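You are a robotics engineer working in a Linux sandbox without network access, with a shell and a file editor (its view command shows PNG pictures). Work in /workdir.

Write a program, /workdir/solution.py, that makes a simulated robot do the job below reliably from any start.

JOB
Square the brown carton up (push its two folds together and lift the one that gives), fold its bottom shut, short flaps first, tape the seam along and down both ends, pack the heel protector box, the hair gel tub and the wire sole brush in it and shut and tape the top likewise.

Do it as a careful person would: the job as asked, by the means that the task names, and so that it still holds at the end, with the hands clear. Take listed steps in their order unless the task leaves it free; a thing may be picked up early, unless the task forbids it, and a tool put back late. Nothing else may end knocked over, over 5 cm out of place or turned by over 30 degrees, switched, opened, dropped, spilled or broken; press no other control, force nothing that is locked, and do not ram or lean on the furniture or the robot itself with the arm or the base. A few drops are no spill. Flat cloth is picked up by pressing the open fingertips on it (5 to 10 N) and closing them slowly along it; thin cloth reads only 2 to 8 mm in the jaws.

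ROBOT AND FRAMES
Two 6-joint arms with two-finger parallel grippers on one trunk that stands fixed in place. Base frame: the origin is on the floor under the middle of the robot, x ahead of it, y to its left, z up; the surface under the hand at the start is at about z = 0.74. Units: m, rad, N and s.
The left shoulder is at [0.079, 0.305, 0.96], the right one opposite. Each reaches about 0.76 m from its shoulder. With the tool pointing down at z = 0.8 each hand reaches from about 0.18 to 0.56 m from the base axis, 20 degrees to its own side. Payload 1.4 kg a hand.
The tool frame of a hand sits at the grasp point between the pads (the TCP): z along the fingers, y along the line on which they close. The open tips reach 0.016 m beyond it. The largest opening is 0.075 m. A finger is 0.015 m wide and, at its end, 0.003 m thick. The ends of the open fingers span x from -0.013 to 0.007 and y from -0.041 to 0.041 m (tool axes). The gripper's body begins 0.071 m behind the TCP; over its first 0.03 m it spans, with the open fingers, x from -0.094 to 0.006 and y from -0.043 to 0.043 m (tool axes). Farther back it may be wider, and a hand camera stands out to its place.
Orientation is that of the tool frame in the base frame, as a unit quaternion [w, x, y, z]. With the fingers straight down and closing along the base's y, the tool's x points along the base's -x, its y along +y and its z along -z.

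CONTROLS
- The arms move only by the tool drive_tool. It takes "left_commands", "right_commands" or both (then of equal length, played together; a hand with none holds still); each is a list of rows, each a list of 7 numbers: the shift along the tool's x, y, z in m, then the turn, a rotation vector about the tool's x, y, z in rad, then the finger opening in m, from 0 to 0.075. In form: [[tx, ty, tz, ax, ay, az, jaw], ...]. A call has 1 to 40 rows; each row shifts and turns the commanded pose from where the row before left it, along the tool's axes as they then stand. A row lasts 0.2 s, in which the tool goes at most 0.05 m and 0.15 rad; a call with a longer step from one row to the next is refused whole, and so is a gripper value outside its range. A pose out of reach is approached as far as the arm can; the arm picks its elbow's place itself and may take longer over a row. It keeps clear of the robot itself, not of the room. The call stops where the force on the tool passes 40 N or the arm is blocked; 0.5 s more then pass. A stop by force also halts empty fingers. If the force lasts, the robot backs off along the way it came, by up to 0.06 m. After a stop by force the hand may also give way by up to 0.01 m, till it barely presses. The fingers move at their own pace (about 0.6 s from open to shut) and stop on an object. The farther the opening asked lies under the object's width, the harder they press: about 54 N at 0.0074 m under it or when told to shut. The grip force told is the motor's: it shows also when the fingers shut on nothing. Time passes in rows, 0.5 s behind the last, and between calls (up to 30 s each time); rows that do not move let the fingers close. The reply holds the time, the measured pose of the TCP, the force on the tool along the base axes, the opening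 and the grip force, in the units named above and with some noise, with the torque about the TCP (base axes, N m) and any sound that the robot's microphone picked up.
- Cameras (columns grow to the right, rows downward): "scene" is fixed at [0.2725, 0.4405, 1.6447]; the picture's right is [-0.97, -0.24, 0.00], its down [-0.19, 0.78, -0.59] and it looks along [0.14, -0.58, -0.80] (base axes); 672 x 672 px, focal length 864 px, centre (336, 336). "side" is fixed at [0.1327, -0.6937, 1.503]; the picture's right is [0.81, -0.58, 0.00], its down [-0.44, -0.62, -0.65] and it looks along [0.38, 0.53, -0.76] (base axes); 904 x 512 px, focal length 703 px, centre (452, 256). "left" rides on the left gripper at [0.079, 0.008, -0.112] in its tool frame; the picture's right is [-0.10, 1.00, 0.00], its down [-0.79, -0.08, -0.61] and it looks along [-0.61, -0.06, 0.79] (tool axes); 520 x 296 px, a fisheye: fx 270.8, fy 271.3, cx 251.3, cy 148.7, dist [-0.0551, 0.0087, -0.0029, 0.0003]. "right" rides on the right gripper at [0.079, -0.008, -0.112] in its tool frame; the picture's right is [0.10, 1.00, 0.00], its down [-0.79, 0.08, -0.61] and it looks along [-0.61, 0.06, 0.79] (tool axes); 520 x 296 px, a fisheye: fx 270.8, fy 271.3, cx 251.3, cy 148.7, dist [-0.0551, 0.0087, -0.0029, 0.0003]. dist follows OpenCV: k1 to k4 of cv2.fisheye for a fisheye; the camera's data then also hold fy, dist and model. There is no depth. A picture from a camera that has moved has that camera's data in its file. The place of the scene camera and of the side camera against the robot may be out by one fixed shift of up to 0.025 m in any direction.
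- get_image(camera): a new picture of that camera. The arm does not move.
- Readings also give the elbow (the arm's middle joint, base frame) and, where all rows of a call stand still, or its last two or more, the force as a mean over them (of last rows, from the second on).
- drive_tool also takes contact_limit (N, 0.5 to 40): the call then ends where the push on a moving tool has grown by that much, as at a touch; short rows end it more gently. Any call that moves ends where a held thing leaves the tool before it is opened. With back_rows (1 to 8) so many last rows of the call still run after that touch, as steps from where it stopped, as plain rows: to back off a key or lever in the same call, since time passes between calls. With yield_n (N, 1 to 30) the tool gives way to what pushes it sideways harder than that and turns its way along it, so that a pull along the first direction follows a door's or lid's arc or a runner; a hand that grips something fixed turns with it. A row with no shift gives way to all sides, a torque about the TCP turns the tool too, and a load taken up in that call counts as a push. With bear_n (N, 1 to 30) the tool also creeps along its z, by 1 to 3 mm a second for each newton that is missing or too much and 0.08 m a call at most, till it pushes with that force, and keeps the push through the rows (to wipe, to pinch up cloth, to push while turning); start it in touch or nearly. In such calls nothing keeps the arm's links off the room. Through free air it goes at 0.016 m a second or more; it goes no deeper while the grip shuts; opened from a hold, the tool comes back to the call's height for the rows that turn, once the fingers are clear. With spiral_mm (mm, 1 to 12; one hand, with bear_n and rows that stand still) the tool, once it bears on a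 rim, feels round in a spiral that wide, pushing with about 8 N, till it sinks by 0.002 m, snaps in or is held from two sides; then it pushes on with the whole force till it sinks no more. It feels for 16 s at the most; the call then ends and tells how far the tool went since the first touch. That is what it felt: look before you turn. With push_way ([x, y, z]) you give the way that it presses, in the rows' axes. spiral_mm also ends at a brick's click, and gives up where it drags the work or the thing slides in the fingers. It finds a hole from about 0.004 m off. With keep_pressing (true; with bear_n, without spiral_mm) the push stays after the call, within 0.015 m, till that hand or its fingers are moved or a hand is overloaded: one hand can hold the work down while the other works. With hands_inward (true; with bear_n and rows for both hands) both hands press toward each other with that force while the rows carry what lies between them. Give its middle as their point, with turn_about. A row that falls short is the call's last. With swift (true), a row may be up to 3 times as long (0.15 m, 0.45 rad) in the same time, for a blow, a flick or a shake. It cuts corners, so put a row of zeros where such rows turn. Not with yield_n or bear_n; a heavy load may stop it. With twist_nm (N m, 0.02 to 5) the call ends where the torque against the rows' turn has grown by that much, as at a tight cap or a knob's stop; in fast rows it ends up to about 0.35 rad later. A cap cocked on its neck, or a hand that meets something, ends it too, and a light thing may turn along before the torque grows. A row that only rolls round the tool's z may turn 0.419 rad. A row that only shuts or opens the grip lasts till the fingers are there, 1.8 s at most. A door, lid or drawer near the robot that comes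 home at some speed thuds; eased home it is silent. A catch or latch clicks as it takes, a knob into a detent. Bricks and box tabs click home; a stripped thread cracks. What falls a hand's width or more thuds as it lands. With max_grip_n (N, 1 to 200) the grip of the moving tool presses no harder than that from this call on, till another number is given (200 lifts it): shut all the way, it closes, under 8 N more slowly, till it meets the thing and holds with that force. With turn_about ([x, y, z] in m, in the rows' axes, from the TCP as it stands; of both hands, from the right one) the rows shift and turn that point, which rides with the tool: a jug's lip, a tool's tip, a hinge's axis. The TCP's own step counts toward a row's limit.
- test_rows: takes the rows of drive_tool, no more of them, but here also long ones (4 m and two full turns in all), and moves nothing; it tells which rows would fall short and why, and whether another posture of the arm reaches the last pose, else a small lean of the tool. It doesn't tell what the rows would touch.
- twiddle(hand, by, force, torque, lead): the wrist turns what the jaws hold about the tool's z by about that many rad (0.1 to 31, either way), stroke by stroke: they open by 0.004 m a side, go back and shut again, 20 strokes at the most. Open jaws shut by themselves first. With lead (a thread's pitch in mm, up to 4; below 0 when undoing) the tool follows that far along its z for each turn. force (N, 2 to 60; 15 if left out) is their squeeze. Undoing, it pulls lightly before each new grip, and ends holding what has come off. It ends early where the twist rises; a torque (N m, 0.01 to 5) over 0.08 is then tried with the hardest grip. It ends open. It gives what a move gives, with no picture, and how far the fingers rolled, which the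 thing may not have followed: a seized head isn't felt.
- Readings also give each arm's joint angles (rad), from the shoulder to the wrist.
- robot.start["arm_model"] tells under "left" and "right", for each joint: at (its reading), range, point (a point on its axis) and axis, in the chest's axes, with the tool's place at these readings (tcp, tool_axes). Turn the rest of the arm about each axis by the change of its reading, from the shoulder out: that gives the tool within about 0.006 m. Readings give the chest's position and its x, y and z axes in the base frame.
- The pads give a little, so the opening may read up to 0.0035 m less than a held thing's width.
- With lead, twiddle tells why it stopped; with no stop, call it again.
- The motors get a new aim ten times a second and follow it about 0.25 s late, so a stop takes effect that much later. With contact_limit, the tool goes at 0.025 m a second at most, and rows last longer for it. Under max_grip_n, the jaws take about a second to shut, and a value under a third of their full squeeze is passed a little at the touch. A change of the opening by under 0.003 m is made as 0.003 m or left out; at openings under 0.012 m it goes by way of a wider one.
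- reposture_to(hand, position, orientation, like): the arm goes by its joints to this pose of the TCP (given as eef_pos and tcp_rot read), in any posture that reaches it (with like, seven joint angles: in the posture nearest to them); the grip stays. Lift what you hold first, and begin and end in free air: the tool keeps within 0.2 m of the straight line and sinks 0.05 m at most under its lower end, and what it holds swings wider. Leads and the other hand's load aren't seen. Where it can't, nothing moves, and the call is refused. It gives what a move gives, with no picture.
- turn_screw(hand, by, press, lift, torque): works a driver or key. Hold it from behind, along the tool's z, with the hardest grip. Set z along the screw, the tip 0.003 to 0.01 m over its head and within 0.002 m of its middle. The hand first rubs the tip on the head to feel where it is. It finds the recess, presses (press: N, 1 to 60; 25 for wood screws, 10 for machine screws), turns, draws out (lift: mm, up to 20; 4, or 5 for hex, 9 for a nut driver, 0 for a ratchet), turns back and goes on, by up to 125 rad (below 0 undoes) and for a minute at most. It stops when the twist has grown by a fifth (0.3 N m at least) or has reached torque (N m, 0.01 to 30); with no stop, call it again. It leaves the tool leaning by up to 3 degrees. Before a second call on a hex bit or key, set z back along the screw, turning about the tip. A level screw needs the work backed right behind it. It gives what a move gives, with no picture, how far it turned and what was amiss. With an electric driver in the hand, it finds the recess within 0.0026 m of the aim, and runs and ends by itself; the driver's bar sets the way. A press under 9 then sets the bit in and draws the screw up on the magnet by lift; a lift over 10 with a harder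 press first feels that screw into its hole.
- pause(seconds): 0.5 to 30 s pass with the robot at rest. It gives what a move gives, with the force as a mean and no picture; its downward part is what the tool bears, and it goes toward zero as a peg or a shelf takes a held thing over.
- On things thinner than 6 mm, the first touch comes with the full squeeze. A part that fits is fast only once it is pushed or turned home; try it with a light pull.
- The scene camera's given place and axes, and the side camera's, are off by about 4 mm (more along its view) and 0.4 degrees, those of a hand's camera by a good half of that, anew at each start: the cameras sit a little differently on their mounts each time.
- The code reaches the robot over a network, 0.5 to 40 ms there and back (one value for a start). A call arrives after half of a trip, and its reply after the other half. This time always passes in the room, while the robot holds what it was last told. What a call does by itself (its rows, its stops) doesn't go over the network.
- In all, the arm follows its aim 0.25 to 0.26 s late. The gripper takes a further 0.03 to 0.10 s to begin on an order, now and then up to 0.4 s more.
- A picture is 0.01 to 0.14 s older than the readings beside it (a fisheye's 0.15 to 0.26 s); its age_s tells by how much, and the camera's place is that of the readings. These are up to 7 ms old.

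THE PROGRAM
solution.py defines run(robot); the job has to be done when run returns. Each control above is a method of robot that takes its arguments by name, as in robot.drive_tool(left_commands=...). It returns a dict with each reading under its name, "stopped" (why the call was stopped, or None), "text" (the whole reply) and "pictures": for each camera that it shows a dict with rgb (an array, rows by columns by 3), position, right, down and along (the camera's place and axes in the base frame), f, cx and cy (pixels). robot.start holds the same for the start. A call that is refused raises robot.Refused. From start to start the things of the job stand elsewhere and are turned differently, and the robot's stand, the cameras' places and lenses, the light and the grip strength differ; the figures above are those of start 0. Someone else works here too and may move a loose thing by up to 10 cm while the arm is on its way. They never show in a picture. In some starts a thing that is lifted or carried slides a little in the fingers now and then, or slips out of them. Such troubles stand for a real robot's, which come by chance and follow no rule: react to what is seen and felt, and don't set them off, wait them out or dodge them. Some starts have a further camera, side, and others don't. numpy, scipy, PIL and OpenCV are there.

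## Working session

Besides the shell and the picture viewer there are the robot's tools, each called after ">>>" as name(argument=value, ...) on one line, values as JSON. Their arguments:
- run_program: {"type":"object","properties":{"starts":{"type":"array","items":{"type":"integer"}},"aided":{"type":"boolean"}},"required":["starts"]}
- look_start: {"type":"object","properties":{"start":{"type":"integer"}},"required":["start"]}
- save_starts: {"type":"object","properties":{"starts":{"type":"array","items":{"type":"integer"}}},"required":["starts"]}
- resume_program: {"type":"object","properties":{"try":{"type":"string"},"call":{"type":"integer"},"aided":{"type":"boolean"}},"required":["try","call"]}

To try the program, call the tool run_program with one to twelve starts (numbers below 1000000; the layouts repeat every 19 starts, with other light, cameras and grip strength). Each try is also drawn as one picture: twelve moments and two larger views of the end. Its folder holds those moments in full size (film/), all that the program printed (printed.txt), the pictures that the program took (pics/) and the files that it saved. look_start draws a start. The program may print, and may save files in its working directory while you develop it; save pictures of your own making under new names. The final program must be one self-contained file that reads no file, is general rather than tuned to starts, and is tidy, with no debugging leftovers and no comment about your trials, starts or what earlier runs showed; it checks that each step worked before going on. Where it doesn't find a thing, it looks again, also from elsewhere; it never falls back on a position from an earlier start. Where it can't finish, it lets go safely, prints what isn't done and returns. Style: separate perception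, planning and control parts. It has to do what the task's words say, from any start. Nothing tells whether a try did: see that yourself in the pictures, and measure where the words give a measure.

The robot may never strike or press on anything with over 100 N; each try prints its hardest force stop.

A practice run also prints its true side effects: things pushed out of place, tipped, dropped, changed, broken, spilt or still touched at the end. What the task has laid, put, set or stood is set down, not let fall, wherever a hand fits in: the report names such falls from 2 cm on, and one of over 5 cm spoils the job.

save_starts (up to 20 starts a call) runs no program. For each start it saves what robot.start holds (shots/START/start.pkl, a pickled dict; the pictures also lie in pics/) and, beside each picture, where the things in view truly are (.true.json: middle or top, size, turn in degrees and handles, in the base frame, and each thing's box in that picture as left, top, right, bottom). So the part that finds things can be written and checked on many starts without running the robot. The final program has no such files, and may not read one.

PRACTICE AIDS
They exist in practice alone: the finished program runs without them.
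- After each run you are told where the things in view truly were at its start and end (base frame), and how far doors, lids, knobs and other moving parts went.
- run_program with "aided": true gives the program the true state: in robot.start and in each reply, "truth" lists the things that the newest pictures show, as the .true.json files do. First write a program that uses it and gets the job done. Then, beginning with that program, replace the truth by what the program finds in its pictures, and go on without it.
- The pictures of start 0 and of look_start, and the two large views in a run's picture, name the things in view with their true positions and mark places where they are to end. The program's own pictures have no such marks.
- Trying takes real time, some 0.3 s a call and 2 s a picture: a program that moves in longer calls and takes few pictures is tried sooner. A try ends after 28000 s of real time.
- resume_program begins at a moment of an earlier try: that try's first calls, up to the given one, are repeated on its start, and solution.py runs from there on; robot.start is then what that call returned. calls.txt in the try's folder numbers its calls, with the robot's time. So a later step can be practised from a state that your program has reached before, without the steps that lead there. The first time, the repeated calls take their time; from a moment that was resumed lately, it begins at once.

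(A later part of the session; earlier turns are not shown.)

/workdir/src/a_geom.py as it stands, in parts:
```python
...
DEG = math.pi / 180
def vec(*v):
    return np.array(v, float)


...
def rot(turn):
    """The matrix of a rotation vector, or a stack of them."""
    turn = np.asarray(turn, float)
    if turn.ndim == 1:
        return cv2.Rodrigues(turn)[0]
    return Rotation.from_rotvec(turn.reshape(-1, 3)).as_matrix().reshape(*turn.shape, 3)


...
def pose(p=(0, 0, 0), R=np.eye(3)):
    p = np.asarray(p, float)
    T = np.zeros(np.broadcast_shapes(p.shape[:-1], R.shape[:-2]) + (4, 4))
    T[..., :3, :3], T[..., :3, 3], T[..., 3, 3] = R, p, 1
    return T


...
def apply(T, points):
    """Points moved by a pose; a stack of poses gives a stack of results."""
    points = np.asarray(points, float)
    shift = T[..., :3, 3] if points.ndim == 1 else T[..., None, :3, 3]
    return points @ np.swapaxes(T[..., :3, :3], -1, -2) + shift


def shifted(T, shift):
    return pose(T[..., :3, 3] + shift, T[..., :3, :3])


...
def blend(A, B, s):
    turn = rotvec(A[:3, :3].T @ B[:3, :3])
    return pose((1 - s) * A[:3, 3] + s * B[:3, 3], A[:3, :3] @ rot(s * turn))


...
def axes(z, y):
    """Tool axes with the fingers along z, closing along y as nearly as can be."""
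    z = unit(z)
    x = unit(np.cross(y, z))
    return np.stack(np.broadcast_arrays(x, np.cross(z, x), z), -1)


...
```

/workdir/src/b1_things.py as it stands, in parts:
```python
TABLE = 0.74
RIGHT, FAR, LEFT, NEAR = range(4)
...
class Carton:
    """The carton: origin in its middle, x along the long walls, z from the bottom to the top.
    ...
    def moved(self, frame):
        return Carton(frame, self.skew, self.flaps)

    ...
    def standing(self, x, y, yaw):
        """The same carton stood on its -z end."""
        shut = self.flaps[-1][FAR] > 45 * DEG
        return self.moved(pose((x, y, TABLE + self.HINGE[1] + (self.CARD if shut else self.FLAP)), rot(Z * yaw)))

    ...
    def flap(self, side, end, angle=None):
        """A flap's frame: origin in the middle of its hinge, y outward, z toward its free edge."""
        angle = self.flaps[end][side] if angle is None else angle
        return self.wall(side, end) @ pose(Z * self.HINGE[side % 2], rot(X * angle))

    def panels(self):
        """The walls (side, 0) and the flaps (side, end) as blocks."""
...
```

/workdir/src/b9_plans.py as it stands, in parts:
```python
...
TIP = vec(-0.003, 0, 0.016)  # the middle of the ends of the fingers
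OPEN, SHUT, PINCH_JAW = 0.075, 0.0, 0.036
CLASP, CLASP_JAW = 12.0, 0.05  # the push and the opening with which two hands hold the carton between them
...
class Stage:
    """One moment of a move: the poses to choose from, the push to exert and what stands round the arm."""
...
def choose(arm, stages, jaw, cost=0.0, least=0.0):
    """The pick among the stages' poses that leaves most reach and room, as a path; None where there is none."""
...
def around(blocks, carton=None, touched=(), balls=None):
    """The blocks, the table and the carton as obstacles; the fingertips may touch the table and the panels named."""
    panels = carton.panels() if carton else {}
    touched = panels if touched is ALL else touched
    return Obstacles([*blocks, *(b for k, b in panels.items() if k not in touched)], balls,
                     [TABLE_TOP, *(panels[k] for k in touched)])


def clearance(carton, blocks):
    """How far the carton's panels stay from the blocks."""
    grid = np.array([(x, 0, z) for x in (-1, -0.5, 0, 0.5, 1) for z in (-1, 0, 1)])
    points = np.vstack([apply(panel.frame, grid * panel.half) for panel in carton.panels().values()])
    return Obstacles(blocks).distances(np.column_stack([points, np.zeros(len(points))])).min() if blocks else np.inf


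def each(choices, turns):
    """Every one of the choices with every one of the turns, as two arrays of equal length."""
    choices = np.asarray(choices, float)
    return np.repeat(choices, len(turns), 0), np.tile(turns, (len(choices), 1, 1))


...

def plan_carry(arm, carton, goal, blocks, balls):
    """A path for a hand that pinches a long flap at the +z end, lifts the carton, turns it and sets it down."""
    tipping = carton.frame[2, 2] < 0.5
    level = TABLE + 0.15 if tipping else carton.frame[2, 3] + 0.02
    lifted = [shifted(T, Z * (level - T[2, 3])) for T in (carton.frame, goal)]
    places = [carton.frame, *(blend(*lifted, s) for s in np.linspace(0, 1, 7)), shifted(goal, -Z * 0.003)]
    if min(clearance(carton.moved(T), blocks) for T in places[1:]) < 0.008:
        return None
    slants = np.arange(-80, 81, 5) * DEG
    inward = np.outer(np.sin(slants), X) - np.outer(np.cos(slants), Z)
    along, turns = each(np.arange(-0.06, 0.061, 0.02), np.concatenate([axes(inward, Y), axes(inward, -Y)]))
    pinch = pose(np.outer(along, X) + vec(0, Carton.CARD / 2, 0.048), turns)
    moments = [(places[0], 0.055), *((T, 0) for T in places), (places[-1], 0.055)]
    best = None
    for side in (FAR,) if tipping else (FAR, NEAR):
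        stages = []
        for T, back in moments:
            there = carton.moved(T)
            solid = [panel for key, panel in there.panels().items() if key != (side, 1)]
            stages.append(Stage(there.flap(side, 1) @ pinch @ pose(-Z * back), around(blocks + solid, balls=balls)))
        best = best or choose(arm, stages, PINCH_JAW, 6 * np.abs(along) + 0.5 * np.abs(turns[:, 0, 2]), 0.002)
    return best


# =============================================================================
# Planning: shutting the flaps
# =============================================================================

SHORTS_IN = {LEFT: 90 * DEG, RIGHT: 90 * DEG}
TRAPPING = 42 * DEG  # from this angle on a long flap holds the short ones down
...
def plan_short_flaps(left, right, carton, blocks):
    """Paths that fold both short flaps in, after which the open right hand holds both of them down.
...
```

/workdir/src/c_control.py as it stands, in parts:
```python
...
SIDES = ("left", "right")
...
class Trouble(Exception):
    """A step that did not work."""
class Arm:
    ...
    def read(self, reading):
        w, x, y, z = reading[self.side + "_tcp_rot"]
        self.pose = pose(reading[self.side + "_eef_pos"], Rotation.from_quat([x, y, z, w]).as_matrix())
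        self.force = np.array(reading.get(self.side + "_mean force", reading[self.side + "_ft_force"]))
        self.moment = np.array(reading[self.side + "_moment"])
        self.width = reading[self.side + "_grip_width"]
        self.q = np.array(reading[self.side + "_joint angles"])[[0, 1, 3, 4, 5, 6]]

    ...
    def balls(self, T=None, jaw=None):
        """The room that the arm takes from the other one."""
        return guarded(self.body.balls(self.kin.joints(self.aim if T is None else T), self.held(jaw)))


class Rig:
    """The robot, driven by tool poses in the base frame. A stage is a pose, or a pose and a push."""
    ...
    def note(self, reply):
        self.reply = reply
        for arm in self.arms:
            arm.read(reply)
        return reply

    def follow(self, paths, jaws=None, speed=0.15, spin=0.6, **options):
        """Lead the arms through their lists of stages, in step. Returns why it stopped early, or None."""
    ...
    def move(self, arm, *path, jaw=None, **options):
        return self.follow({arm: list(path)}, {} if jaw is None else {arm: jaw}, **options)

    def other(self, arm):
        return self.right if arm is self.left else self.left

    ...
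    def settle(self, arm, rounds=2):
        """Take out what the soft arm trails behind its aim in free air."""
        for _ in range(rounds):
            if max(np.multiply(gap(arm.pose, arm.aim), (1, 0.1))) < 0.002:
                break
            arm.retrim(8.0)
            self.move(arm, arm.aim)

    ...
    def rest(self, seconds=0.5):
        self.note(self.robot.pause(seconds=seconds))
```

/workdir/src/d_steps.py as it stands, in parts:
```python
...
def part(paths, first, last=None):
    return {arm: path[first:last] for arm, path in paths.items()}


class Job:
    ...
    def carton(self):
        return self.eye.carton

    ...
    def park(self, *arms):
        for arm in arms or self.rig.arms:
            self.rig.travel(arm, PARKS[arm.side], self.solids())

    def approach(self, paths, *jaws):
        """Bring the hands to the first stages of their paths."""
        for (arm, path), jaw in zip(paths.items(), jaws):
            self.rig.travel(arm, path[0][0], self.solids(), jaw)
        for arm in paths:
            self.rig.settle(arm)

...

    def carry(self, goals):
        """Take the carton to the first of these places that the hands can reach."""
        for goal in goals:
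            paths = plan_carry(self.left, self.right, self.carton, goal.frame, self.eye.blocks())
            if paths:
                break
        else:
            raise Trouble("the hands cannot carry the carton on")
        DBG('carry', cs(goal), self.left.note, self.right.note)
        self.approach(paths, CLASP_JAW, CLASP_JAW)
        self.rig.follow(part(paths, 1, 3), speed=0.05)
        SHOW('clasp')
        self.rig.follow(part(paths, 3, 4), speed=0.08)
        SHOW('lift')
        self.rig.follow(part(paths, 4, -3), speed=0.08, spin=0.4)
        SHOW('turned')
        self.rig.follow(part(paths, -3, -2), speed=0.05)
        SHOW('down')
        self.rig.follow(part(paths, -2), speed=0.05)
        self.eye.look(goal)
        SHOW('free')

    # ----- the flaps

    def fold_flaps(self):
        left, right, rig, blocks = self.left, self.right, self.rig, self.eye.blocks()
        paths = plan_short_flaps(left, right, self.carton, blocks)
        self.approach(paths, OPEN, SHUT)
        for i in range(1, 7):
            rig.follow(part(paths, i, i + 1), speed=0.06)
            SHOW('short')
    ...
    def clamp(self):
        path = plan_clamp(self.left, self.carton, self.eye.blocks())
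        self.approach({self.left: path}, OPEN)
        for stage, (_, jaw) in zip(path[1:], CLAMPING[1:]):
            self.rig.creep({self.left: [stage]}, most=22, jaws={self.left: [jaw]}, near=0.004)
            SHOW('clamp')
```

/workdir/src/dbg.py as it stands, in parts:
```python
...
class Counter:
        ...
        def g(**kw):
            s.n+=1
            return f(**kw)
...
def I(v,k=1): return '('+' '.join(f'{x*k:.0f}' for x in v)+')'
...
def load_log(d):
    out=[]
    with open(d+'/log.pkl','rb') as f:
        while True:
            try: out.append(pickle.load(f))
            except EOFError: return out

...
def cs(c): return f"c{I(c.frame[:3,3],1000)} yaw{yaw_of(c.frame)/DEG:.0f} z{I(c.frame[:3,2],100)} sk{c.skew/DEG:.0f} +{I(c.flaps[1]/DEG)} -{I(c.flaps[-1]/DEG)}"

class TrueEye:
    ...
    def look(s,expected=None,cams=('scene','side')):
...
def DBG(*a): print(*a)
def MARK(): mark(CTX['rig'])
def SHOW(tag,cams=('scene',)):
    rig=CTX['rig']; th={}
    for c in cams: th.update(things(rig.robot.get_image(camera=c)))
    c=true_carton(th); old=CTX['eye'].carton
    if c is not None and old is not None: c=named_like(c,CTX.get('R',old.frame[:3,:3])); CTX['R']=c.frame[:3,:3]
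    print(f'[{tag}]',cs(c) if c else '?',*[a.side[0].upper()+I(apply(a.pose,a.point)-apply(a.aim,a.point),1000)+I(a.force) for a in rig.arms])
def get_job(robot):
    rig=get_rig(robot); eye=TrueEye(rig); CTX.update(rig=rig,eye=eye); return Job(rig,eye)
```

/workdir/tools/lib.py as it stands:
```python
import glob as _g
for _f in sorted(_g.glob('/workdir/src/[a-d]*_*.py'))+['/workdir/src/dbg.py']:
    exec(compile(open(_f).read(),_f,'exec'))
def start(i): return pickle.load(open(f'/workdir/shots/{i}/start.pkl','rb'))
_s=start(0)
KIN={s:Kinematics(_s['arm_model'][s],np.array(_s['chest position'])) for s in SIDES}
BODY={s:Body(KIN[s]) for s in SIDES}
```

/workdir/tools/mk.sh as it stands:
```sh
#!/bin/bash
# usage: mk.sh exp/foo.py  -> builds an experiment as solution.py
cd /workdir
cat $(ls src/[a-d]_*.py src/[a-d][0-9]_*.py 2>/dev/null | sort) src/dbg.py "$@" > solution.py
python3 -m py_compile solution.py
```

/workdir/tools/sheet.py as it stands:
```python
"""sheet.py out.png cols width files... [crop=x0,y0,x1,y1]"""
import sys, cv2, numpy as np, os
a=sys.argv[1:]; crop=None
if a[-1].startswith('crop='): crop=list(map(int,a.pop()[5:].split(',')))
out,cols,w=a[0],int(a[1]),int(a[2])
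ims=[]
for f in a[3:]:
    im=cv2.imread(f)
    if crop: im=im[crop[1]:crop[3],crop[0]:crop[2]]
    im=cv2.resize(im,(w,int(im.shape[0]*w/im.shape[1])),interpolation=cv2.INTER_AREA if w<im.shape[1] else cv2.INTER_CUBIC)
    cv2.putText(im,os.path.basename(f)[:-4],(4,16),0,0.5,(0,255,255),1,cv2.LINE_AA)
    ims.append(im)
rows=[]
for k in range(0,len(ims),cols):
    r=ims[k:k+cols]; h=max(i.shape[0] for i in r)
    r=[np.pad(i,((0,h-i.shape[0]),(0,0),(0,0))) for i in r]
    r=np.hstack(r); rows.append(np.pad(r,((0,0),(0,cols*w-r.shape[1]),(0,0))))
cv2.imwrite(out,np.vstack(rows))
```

```bash
cd /workdir; python3 - <<'E'
s=open('/workdir/src/b9_plans.py').read()
a=s.index("def plan_carry"); b=s.index("\n\n# ====",a)
s=s[:a]+'''def plan_carry(arm, carton, goal, blocks, balls):
    """A path for a hand that pinches a long flap at the +z end, lifts the carton, turns it and sets it down.

    The hand cannot be held level near the table, so it bends the flap of a lying carton up a little as it takes it.
    """
    lying = carton.frame[2, 2] < 0.5
    level = TABLE + 0.15 if lying else carton.frame[2, 3] + 0.02
    lifted = [shifted(T, Z * (level - T[2, 3])) for T in (carton.frame, goal)]
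    places = [*(blend(*lifted, s) for s in np.linspace(0.2 * lying, 1, 7)), shifted(goal, -Z * 0.003)]
    if min(clearance(carton.moved(T), blocks) for T in places) < 0.008:
        return None
    slants = np.arange(-75, 76, 5) * DEG
    inward = np.outer(np.sin(slants), X) - np.outer(np.cos(slants), Z)
    along, turns = each(np.arange(-0.06, 0.061, 0.02), np.concatenate([axes(inward, Y), axes(inward, -Y)]))
    pinch = pose(np.outer(along, X) + vec(0, Carton.CARD / 2, 0.048), turns)
    bend = -18 * DEG * lying
    moments = [(carton.frame, bend, 0.055), (carton.frame, bend, 0), *((T, 0, 0) for T in places), (places[-1], 0, 0.055)]
    for side in (FAR,) if lying else (FAR, NEAR):
        stages = []
        for T, angle, back in moments:
            there = carton.moved(T)
            solid = [panel for key, panel in there.panels().items() if key != (side, 1)]
            grip = there.flap(side, 1, there.flaps[1][side] + angle) @ pinch @ pose(-Z * back)
            stages.append(Stage(grip, around(blocks + solid, balls=balls)))
        path = choose(arm, stages, PINCH_JAW, 6 * np.abs(along) + 0.5 * np.abs(turns[:, 0, 2]), 0.002)
        if path:
            return path
    return None
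'''+s[b:]
s=s.replace("0.075, 0.0, 0.036","0.075, 0.0, 0.05")
open('/workdir/src/b9_plans.py','w').write(s)
s=open('/workdir/src/d_steps.py').read()
a=s.index("    def carry"); b=s.index("    # ----- the flaps")
s=s[:a]+'''    def carry(self, goals):
        """Take the carton by a flap to the first of these places that a hand can reach."""
        rig, blocks = self.rig, self.eye.blocks()
        plans = ((arm, goal, plan_carry(arm, self.carton, goal.frame, blocks, rig.other(arm).balls()))
                 for goal in goals for arm in rig.arms)
        arm, goal, path = next((plan for plan in plans if plan[2]), (None, None, None))
        if path is None:
            raise Trouble("no hand can carry the carton on")
        DBG('carry', arm.side, cs(goal), arm.note)
        self.approach({arm: path}, PINCH_JAW)
        rig.move(arm, path[1], speed=0.06)
        SHOW('in')
        rig.grip(arm, SHUT)
        SHOW('pinch')
        rig.move(arm, path[2], speed=0.08, spin=0.4)
        SHOW('lift')
        rig.move(arm, *path[3:-2], speed=0.1, spin=0.5)
        rig.settle(arm)
        SHOW('turned')
        rig.move(arm, path[-2], speed=0.05)
        SHOW('down')
        rig.grip(arm, PINCH_JAW)
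        rig.move(arm, path[-1], speed=0.08)
        self.eye.look(goal)
        SHOW('free')

'''+s[b:]
open('/workdir/src/d_steps.py','w').write(s)
E
cat > tmp/t.py <<'E'
exec(open('/workdir/tools/lib.py').read())
class Rb: start=start(15)
rig=Rig(Rb); L,R=rig.arms
def tr(c,g):
    p=plan_carry(L,c,g.frame,[],None)
    return f'{L.note[0]:.2f}/{L.note[1]*1000:2.0f} ' if p else '   -    '
for y0 in (-120,-110,-100,-90,-80):
    print(y0,'|'.join(tr(Carton.lying(x,y,y0*DEG,4*DEG),Carton.lying(x,y,y0*DEG,4*DEG).standing(0.40,-0.22,-56*DEG)) for x in (0.39,0.42,0.46) for y in (-0.24,-0.18)))
E
python3 tmp/t.py
cat > exp/j1.py <<'E'
def run(robot):
    j=get_job(robot); c=j.eye.look(); j.park(j.right)
    j.carry([c.standing(0.40,-0.22,a*DEG) for a in (-56,-62,-70)]); MARK()
    j.fold_flaps(); j.park(j.right); j.clamp(); MARK()
E
tools/mk.sh exp/j1.py
```

```text
-120 0.37/36 |0.30/36 |0.37/36 |0.36/36 |0.37/36 |0.37/36 
-110 0.37/36 |0.29/36 |0.37/36 |0.33/36 |0.37/36 |0.37/36 
-100 0.37/36 |0.37/36 |0.37/36 |0.37/36 |0.37/36 |0.37/36 
-90 0.37/36 |0.37/36 |0.37/36 |0.37/36 |0.37/36 |0.37/36 
-80 0.37/36 |0.37/36 |0.37/36 |0.37/36 |0.37/36 |0.37/36 
```

>>> resume_program(try="048_start0", call=75, aided=true)

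```text
start 0: the program crashed; ended at 105 s after 42 calls; force stops 0; side effects: carton front bottom is still touched; picture: runs/050_start0/film.png
truly, at the start (base frame, m): brown carton middle [0.43, -0.27, 0.742], turned -58.0 degrees; heel protector box middle [0.326, 0.103, 0.764], turned -165.0 degrees; brown carton inside top [0.394, -0.292, 0.808], turned -58.0 degrees; hair gel tub middle [0.406, 0.044, 0.766], turned -168.0 degrees; wire sole brush middle [0.383, -0.042, 0.761], turned -171.0 degrees; brown carton front bottom flap middle [0.361, -0.312, 0.742], turned to 0.0 degrees (shut 90.0, open 0.0); brown carton left bottom flap middle [0.346, -0.28, 0.748], turned to 0.0 degrees (shut 90.0, open 0.0); brown carton back bottom flap middle [0.429, -0.423, 0.75], turned to 0.0 degrees (shut 90.0, open 0.0); brown carton left wall middle [0.412, -0.24, 0.748], turned to 2.0 degrees (shut 90.0, open 0.0); brown carton back wall middle [0.498, -0.381, 0.75], turned to 178.0 degrees (shut 90.0, open 0.0); brown carton left top flap middle [0.478, -0.199, 0.748], turned to 0.0 degrees (shut 90.0, open 0.0); brown carton front top flap middle [0.499, -0.227, 0.742], turned to 0.0 degrees (shut 90.0, open 0.0); brown carton back top flap middle [0.567, -0.338, 0.75], turned to 0.0 degrees (shut 90.0, open 0.0); red tape gun middle [0.46, -0.673, 0.769], turned 5.0 degrees; goods board middle [0.366, 0.038, 0.744], turned -168.0 degrees; carton leaflet middle [0.785, -0.317, 0.873], turned -107.0 degrees
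truly, at the end (base frame, m): brown carton middle [0.335, -0.249, 0.855], turned 5.0 degrees; heel protector box middle [0.326, 0.103, 0.764], turned -165.0 degrees; brown carton inside top [0.329, -0.182, 0.896], turned 5.0 degrees; hair gel tub middle [0.406, 0.044, 0.766], turned -168.0 degrees; wire sole brush middle [0.379, -0.013, 0.761], turned -175.0 degrees; brown carton back bottom flap middle [0.441, -0.168, 0.935], turned to -1.4 degrees (shut 90.0, open 0.0); brown carton back wall middle [0.441, -0.171, 0.854], turned to 149.8 degrees (shut 90.0, open 0.0); brown carton right bottom flap middle [0.488, -0.201, 0.932], turned to 1.3 degrees (shut 90.0, open 0.0); brown carton left bottom flap middle [0.287, -0.215, 0.932], turned to 0.7 degrees (shut 90.0, open 0.0); brown carton right wall middle [0.489, -0.203, 0.855], turned to 30.2 degrees (shut 90.0, open 0.0); brown carton front bottom flap middle [0.335, -0.247, 0.936], turned to 1.2 degrees (shut 90.0, open 0.0); brown carton left wall middle [0.287, -0.216, 0.854], turned to 30.2 degrees (shut 90.0, open 0.0); brown carton back top flap middle [0.441, -0.173, 0.773], turned to 1.2 degrees (shut 90.0, open 0.0); brown carton right top flap middle [0.489, -0.205, 0.777], turned to -0.0 degrees (shut 90.0, open 0.0); brown carton front top flap middle [0.335, -0.25, 0.774], turned to 0.1 degrees (shut 90.0, open 0.0); brown carton left top flap middle [0.288, -0.218, 0.777], turned to 1.2 degrees (shut 90.0, open 0.0)
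truly, parts that move: brown carton front bottom flap turns from 90 (shut) to 0 (open) degrees: 0 at the start, 0 to 1.2 on the way, 1.2 at the end; brown carton left bottom flap turns from 90 (shut) to 0 (open) degrees: 0 at the start, 0 to 1.9 on the way, 0.7 at the end; brown carton back bottom flap turns from 90 (shut) to 0 (open) degrees: 0 at the start, -10.7 to 3.5 on the way, -1.4 at the end; brown carton left wall turns from 90 (shut) to 0 (open) degrees: 2 at the start, 2 to 85.3 on the way, 30.2 at the end; brown carton back wall turns from 90 (shut) to 0 (open) degrees: 178 at the start, 94.7 to 178 on the way, 149.8 at the end; brown carton left top flap turns from 90 (shut) to 0 (open) degrees: 0 at the start, 0 to 1.2 on the way, 1.2 at the end; brown carton front top flap turns from 90 (shut) to 0 (open) degrees: 0 at the start, 0 to 2.8 on the way, 0.1 at the end; brown carton back top flap turns from 90 (shut) to 0 (open) degrees: 0 at the start, 0 to 1.2 on the way, 1.2 at the end
resume at [65.5     0.4507 -0.0244  0.8252  0.3944 -0.3487  0.9306] nearest 0.0004123105625617501
carry left c(400 -220 854) yaw-56 z(0 0 100) sk5 +(-0 0 0 0) -(-0 0 1 0) (0.36, 0.0364, 0.0364)
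[in] c(416 -231 809) yaw-102 z(-98 21 -0) sk5 +(-0 0 0 0) -(-0 0 1 0) L(-2 0 1)(-2 3 1) R(-0 2 -3)(-0 0 -1)
[pinch] c(415 -231 812) yaw-103 z(-97 22 5) sk6 +(-0 -11 0 0) -(-0 0 1 0) L(-1 -2 7)(-1 2 1) R(-0 2 -3)(-0 0 -1)
[lift] c(415 -222 869) yaw-95 z(-96 10 27) sk6 +(-0 0 0 0) -(-0 0 1 0) L(-3 1 -15)(-0 1 -3) R(-0 2 -3)(0 1 -1)
[turned] c(403 -217 866) yaw-56 z(-8 -6 99) sk6 +(-0 -2 0 0) -(-0 0 1 1) L(-1 1 -8)(-6 8 -4) R(-0 2 -2)(-0 1 -0)
[down] c(401 -221 855) yaw-56 z(-1 1 100) sk8 +(-0 4 0 0) -(-0 0 1 2) L(2 -2 13)(-6 5 0) R(-0 2 -2)(-1 1 -0)
[free] c(401 -222 854) yaw-55 z(0 0 100) sk8 +(-0 1 0 0) -(-0 0 1 2) L(3 -5 3)(3 -4 1) R(-0 2 -2)(1 1 -0)
MARK  t 88.0 call 97
[short] c(401 -221 854) yaw-55 z(0 0 100) sk8 +(-0 1 0 0) -(-0 0 1 2) L(-3 -0 -1)(-0 3 0) R(0 0 -3)(3 -1 2)
[short] c(378 -239 854) yaw-34 z(0 0 100) sk21 +(4 1 2 0) -(-0 0 1 1) L(-4 3 -6)(-2 4 0) R(9 -5 -3)(3 -2 -0)
[short] c(368 -237 854) yaw-26 z(0 0 100) sk36 +(4 -0 2 0) -(-0 0 1 1) L(-5 4 -10)(-3 4 1) R(14 -6 2)(7 -2 3)
[short] c(369 -232 854) yaw-21 z(0 0 100) sk49 +(4 -1 2 0) -(-0 0 1 1) L(-6 3 -6)(-3 4 1) R(21 -7 5)(4 -2 2)
[short] c(374 -230 854) yaw-16 z(-0 -1 100) sk57 +(2 -1 1 0) -(-0 0 1 0) L(-5 -2 7)(-4 3 2) R(17 -7 4)(-1 -2 2)
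[short] c(389 -211 854) yaw5 z(-0 1 100) sk61 +(1 -2 1 1) -(-0 0 1 0) L(-5 -1 6)(-2 4 3) R(15 -3 7)(2 -0 4)
[hold] c(388 -210 855) yaw4 z(-0 2 100) sk60 +(1 -1 1 1) -(-0 1 1 0) L(0 -1 -2)(2 -3 -2) R(13 -2 7)(-0 1 3)
MARK  t 104.6 call 117
Traceback (most recent call last):
  File "solution.py", line 1243, in run
    j.fold_flaps(); j.park(j.right); j.clamp(); MARK()
    ~~~~~~~~~~~~^^
  File "solution.py", line 1017, in fold_flaps
    self.approach({left: roll}, 0.03)
    ~~~~~~~~~~~~~^^^^^^^^^^^^^^^^^^^^
  File "solution.py", line 972, in approach
    self.rig.travel(arm, path[0][0], self.solids(), jaw)
                         ~~~~^^^
TypeError: 'NoneType' object is not subscriptable
```

```bash
cd /workdir; P=runs/050_start0/pics; ls $P/*scene.png | tail -8 | tr '\n' ' '; python3 tools/sheet.py tmp/a.png 3 480 $(ls $P/*scene.png | tail -8 | head -3) crop=150,60,570,440; cat > tmp/t.py <<'E'
exec(open('/workdir/tools/lib.py').read())
lg=load_log('runs/050_start0')
u=rot(Z*-55*DEG)
for e in lg[-9:-3]:
    s=f"{e['t']:5.1f} "
    for k in SIDES:
        a=e[k]; P=a['pose']; A=a['aim']
        s+=f"| tip{I(u.T@(apply(P,TIP)-vec(.401,-.222,.854+0.0443)),1000)} z{I(u.T@P[:3,2],100)} y{I(u.T@P[:3,1],100)} w{a['w']}"
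    print(s)
E
python3 tmp/t.py
```

```text
runs/050_start0/pics/119_scene.png runs/050_start0/pics/121_scene.png runs/050_start0/pics/123_scene.png runs/050_start0/pics/125_scene.png runs/050_start0/pics/127_scene.png runs/050_start0/pics/129_scene.png runs/050_start0/pics/131_scene.png runs/050_start0/pics/133_scene.png  95.7 | tip(-128 -2 34) z(83 32 -45) y(-48 2 -87) w0.0| tip(88 -0 61) z(-33 40 -86) y(-94 -14 30) w0.0749
 96.4 | tip(-128 -2 34) z(83 32 -45) y(-48 2 -87) w0.0| tip(87 1 60) z(-34 40 -85) y(-94 -14 31) w0.0749
 97.3 | tip(-110 -5 33) z(83 32 -45) y(-48 2 -88) w0.0| tip(69 4 56) z(-35 40 -85) y(-94 -14 32) w0.0749
 98.2 | tip(-97 -7 28) z(82 32 -47) y(-50 3 -86) w0.0| tip(58 11 54) z(-32 42 -85) y(-95 -15 28) w0.0749
 99.2 | tip(-86 -9 18) z(82 32 -48) y(-51 3 -86) w0.0| tip(45 17 49) z(-30 44 -85) y(-95 -15 26) w0.0749
100.1 | tip(-76 -12 10) z(82 32 -48) y(-51 3 -86) w0.0| tip(38 23 35) z(-28 45 -84) y(-96 -16 24) w0.0749
```

View /workdir/tmp/a.png

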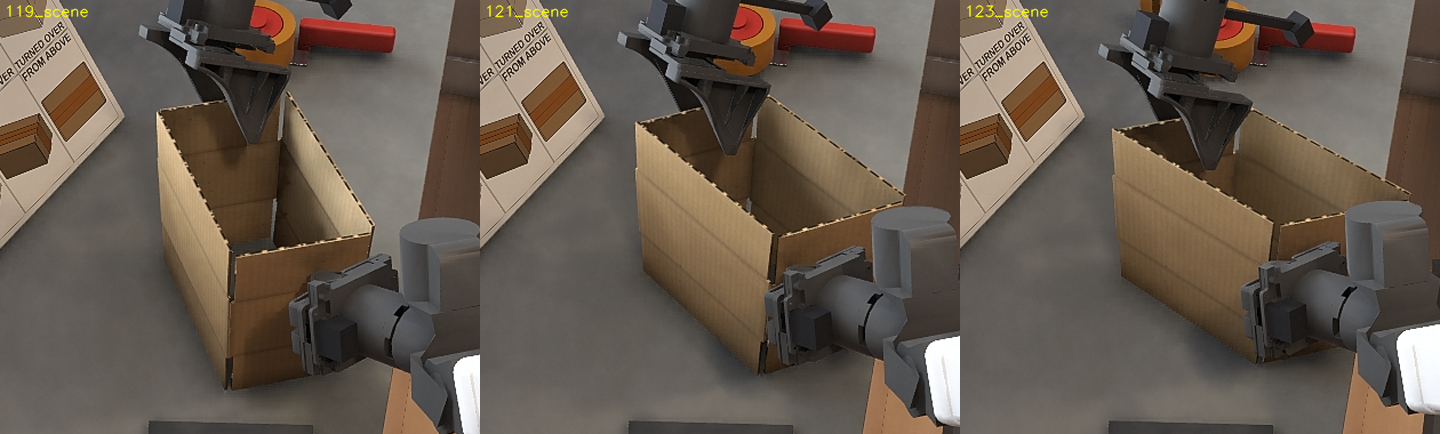

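```bash
cd /workdir; cat > exp/j2.py <<'E'
def run(robot):
    j=get_job(robot); c=j.eye.look(); rig=j.rig; L,R=rig.arms
    p=plan_short_flaps(L,R,c,j.eye.blocks()); j.approach(p,OPEN,SHUT); rig.follow(part(p,1,2),speed=0.06)
    for s in np.linspace(0.15,1.05,7):
        rig.follow({a:[blend(q[1][0],q[2][0],s)] for a,q in p.items()},speed=0.06); SHOW('s')
    SHOW('again'); rig.rest(4); SHOW('later')
E
tools/mk.sh exp/j2.py
```

```text
(no output)
```

>>> resume_program(try="050_start0", call=97, aided=true)

```text
start 0: the program ran to its end; ended at 109 s after 24 calls; force stops 0; side effects: carton left bottom is still touched; carton right bottom is still touched; picture: runs/051_start0/film.png
truly, at the start (base frame, m): brown carton middle [0.43, -0.27, 0.742], turned -58.0 degrees; heel protector box middle [0.326, 0.103, 0.764], turned -165.0 degrees; brown carton inside top [0.394, -0.292, 0.808], turned -58.0 degrees; hair gel tub middle [0.406, 0.044, 0.766], turned -168.0 degrees; wire sole brush middle [0.383, -0.042, 0.761], turned -171.0 degrees; brown carton front bottom flap middle [0.361, -0.312, 0.742], turned to 0.0 degrees (shut 90.0, open 0.0); brown carton left bottom flap middle [0.346, -0.28, 0.748], turned to 0.0 degrees (shut 90.0, open 0.0); brown carton back bottom flap middle [0.429, -0.423, 0.75], turned to 0.0 degrees (shut 90.0, open 0.0); brown carton left wall middle [0.412, -0.24, 0.748], turned to 2.0 degrees (shut 90.0, open 0.0); brown carton back wall middle [0.498, -0.381, 0.75], turned to 178.0 degrees (shut 90.0, open 0.0); brown carton left top flap middle [0.478, -0.199, 0.748], turned to 0.0 degrees (shut 90.0, open 0.0); brown carton front top flap middle [0.499, -0.227, 0.742], turned to 0.0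 degrees (shut 90.0, open 0.0); brown carton back top flap middle [0.567, -0.338, 0.75], turned to 0.0 degrees (shut 90.0, open 0.0); red tape gun middle [0.46, -0.673, 0.769], turned 5.0 degrees; goods board middle [0.366, 0.038, 0.744], turned -168.0 degrees; carton leaflet middle [0.785, -0.317, 0.873], turned -107.0 degrees
truly, at the end (base frame, m): brown carton middle [0.322, -0.282, 0.854], turned -32.0 degrees; heel protector box middle [0.326, 0.103, 0.764], turned -165.0 degrees; brown carton inside top [0.358, -0.225, 0.896], turned -32.0 degrees; hair gel tub middle [0.406, 0.044, 0.766], turned -168.0 degrees; wire sole brush middle [0.379, -0.013, 0.761], turned -175.0 degrees; brown carton right bottom flap middle [0.462, -0.296, 0.931], turned to 4.0 degrees (shut 90.0, open 0.0); brown carton left bottom flap middle [0.291, -0.19, 0.931], turned to 1.4 degrees (shut 90.0, open 0.0); brown carton back bottom flap middle [0.431, -0.206, 0.935], turned to 1.0 degrees (shut 90.0, open 0.0); brown carton left wall middle [0.291, -0.189, 0.854], turned to 66.3 degrees (shut 90.0, open 0.0); brown carton right wall middle [0.463, -0.298, 0.854], turned to 66.3 degrees (shut 90.0, open 0.0); brown carton front bottom flap middle [0.322, -0.282, 0.935], turned to 0.0 degrees (shut 90.0, open 0.0); brown carton back wall middle [0.431, -0.205, 0.854], turned to 113.7 degrees (shut 90.0, open 0.0); brown carton left top flap middle [0.291, -0.19, 0.777], turned to 1.2 degrees (shut 90.0, open 0.0); brown carton right top flap middle [0.463, -0.298, 0.777], turned to -0.0 degrees (shut 90.0, open 0.0); brown carton back top flap middle [0.431, -0.205, 0.773], turned to 0.1 degrees (shut 90.0, open 0.0); brown carton front top flap middle [0.323, -0.281, 0.773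], turned to 1.1 degrees (shut 90.0, open 0.0)
truly, parts that move: brown carton front bottom flap turns from 90 (shut) to 0 (open) degrees: 0 at the start, 0 to 0 on the way, 0 at the end; brown carton left bottom flap turns from 90 (shut) to 0 (open) degrees: 0 at the start, 0 to 1.4 on the way, 1.4 at the end; brown carton back bottom flap turns from 90 (shut) to 0 (open) degrees: 0 at the start, -10.7 to 3.7 on the way, 1 at the end; brown carton left wall turns from 90 (shut) to 0 (open) degrees: 2 at the start, 2 to 85.3 on the way, 66.3 at the end; brown carton back wall turns from 90 (shut) to 0 (open) degrees: 178 at the start, 94.7 to 178 on the way, 113.7 at the end; brown carton left top flap turns from 90 (shut) to 0 (open) degrees: 0 at the start, 0 to 1.2 on the way, 1.2 at the end; brown carton front top flap turns from 90 (shut) to 0 (open) degrees: 0 at the start, 0 to 2.8 on the way, 1.1 at the end; brown carton back top flap turns from 90 (shut) to 0 (open) degrees: 0 at the start, 0 to 0.1 on the way, 0.1 at the end
resume at [88.      0.4269 -0.1425  0.9872  0.2397 -0.5483  0.9977] nearest 0.0015620499351813898
[s] c(402 -225 854) yaw-54 z(0 0 100) sk9 +(1 1 0 0) -(-0 0 1 1) L(-1 2 -3)(-2 2 -0) R(2 -1 -4)(5 -2 2)
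[s] c(398 -228 854) yaw-50 z(0 0 100) sk9 +(1 1 0 0) -(-0 0 1 1) L(-3 2 -5)(-2 6 0) R(3 -2 -4)(8 -2 2)
[s] c(395 -231 854) yaw-47 z(0 0 100) sk9 +(2 1 1 0) -(-0 0 1 1) L(-2 3 -7)(-0 0 2) R(5 -2 -4)(2 -2 -1)
[s] c(395 -231 854) yaw-47 z(0 0 100) sk9 +(3 1 1 0) -(-0 0 1 1) L(-2 5 -9)(-4 7 -1) R(7 -4 -4)(2 -2 -0)
[s] c(390 -235 854) yaw-42 z(0 0 100) sk14 +(4 1 1 0) -(-0 0 1 1) L(-2 5 -9)(-2 3 1) R(9 -4 -4)(2 -3 0)
[s] c(386 -239 854) yaw-38 z(0 0 100) sk18 +(4 1 1 0) -(-0 0 1 1) L(-3 5 -9)(-2 2 0) R(9 -5 -3)(8 -3 2)
[s] c(377 -244 854) yaw-32 z(0 0 100) sk23 +(4 1 1 0) -(-0 0 1 1) L(-2 5 -9)(-1 1 0) R(9 -4 -3)(2 -1 1)
[again] c(377 -244 854) yaw-32 z(0 0 100) sk23 +(4 1 1 0) -(-0 0 1 1) L(-2 5 -9)(-1 1 0) R(9 -4 -3)(2 -1 1)
[later] c(377 -244 854) yaw-32 z(0 0 100) sk24 +(4 1 1 0) -(-0 0 1 1) L(-2 4 -9)(-1 2 0) R(8 -4 -3)(2 -2 0)
```

```bash
cd /workdir; wc -l src/*.py exp/*.py; cat tools/mk.sh
```

```text
  170 src/a_geom.py
   62 src/b0_camera.py
   91 src/b1_things.py
  143 src/b8_space.py
  283 src/b9_plans.py
  189 src/c_control.py
  109 src/d_steps.py
  192 src/dbg.py
   24 exp/clasp_old.py
   95 exp/close.py
   15 exp/e1.py
   17 exp/e2.py
   10 exp/e3.py
   23 exp/f1.py
   33 exp/f2.py
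   29 exp/f3.py
   18 exp/f4.py
   24 exp/g1.py
   26 exp/g2.py
   25 exp/gun.py
   19 exp/h1.py
    4 exp/j1.py
    6 exp/j2.py
   20 exp/p1.py
   15 exp/s1.py
   17 exp/s2.py
   20 exp/t1.py
   24 exp/t2.py
   18 exp/t3.py
 1721 total
#!/bin/bash
# usage: mk.sh exp/foo.py  -> builds an experiment as solution.py
cd /workdir
cat $(ls src/[a-d]_*.py src/[a-d][0-9]_*.py 2>/dev/null | sort) src/dbg.py "$@" > solution.py
python3 -m py_compile solution.py
```

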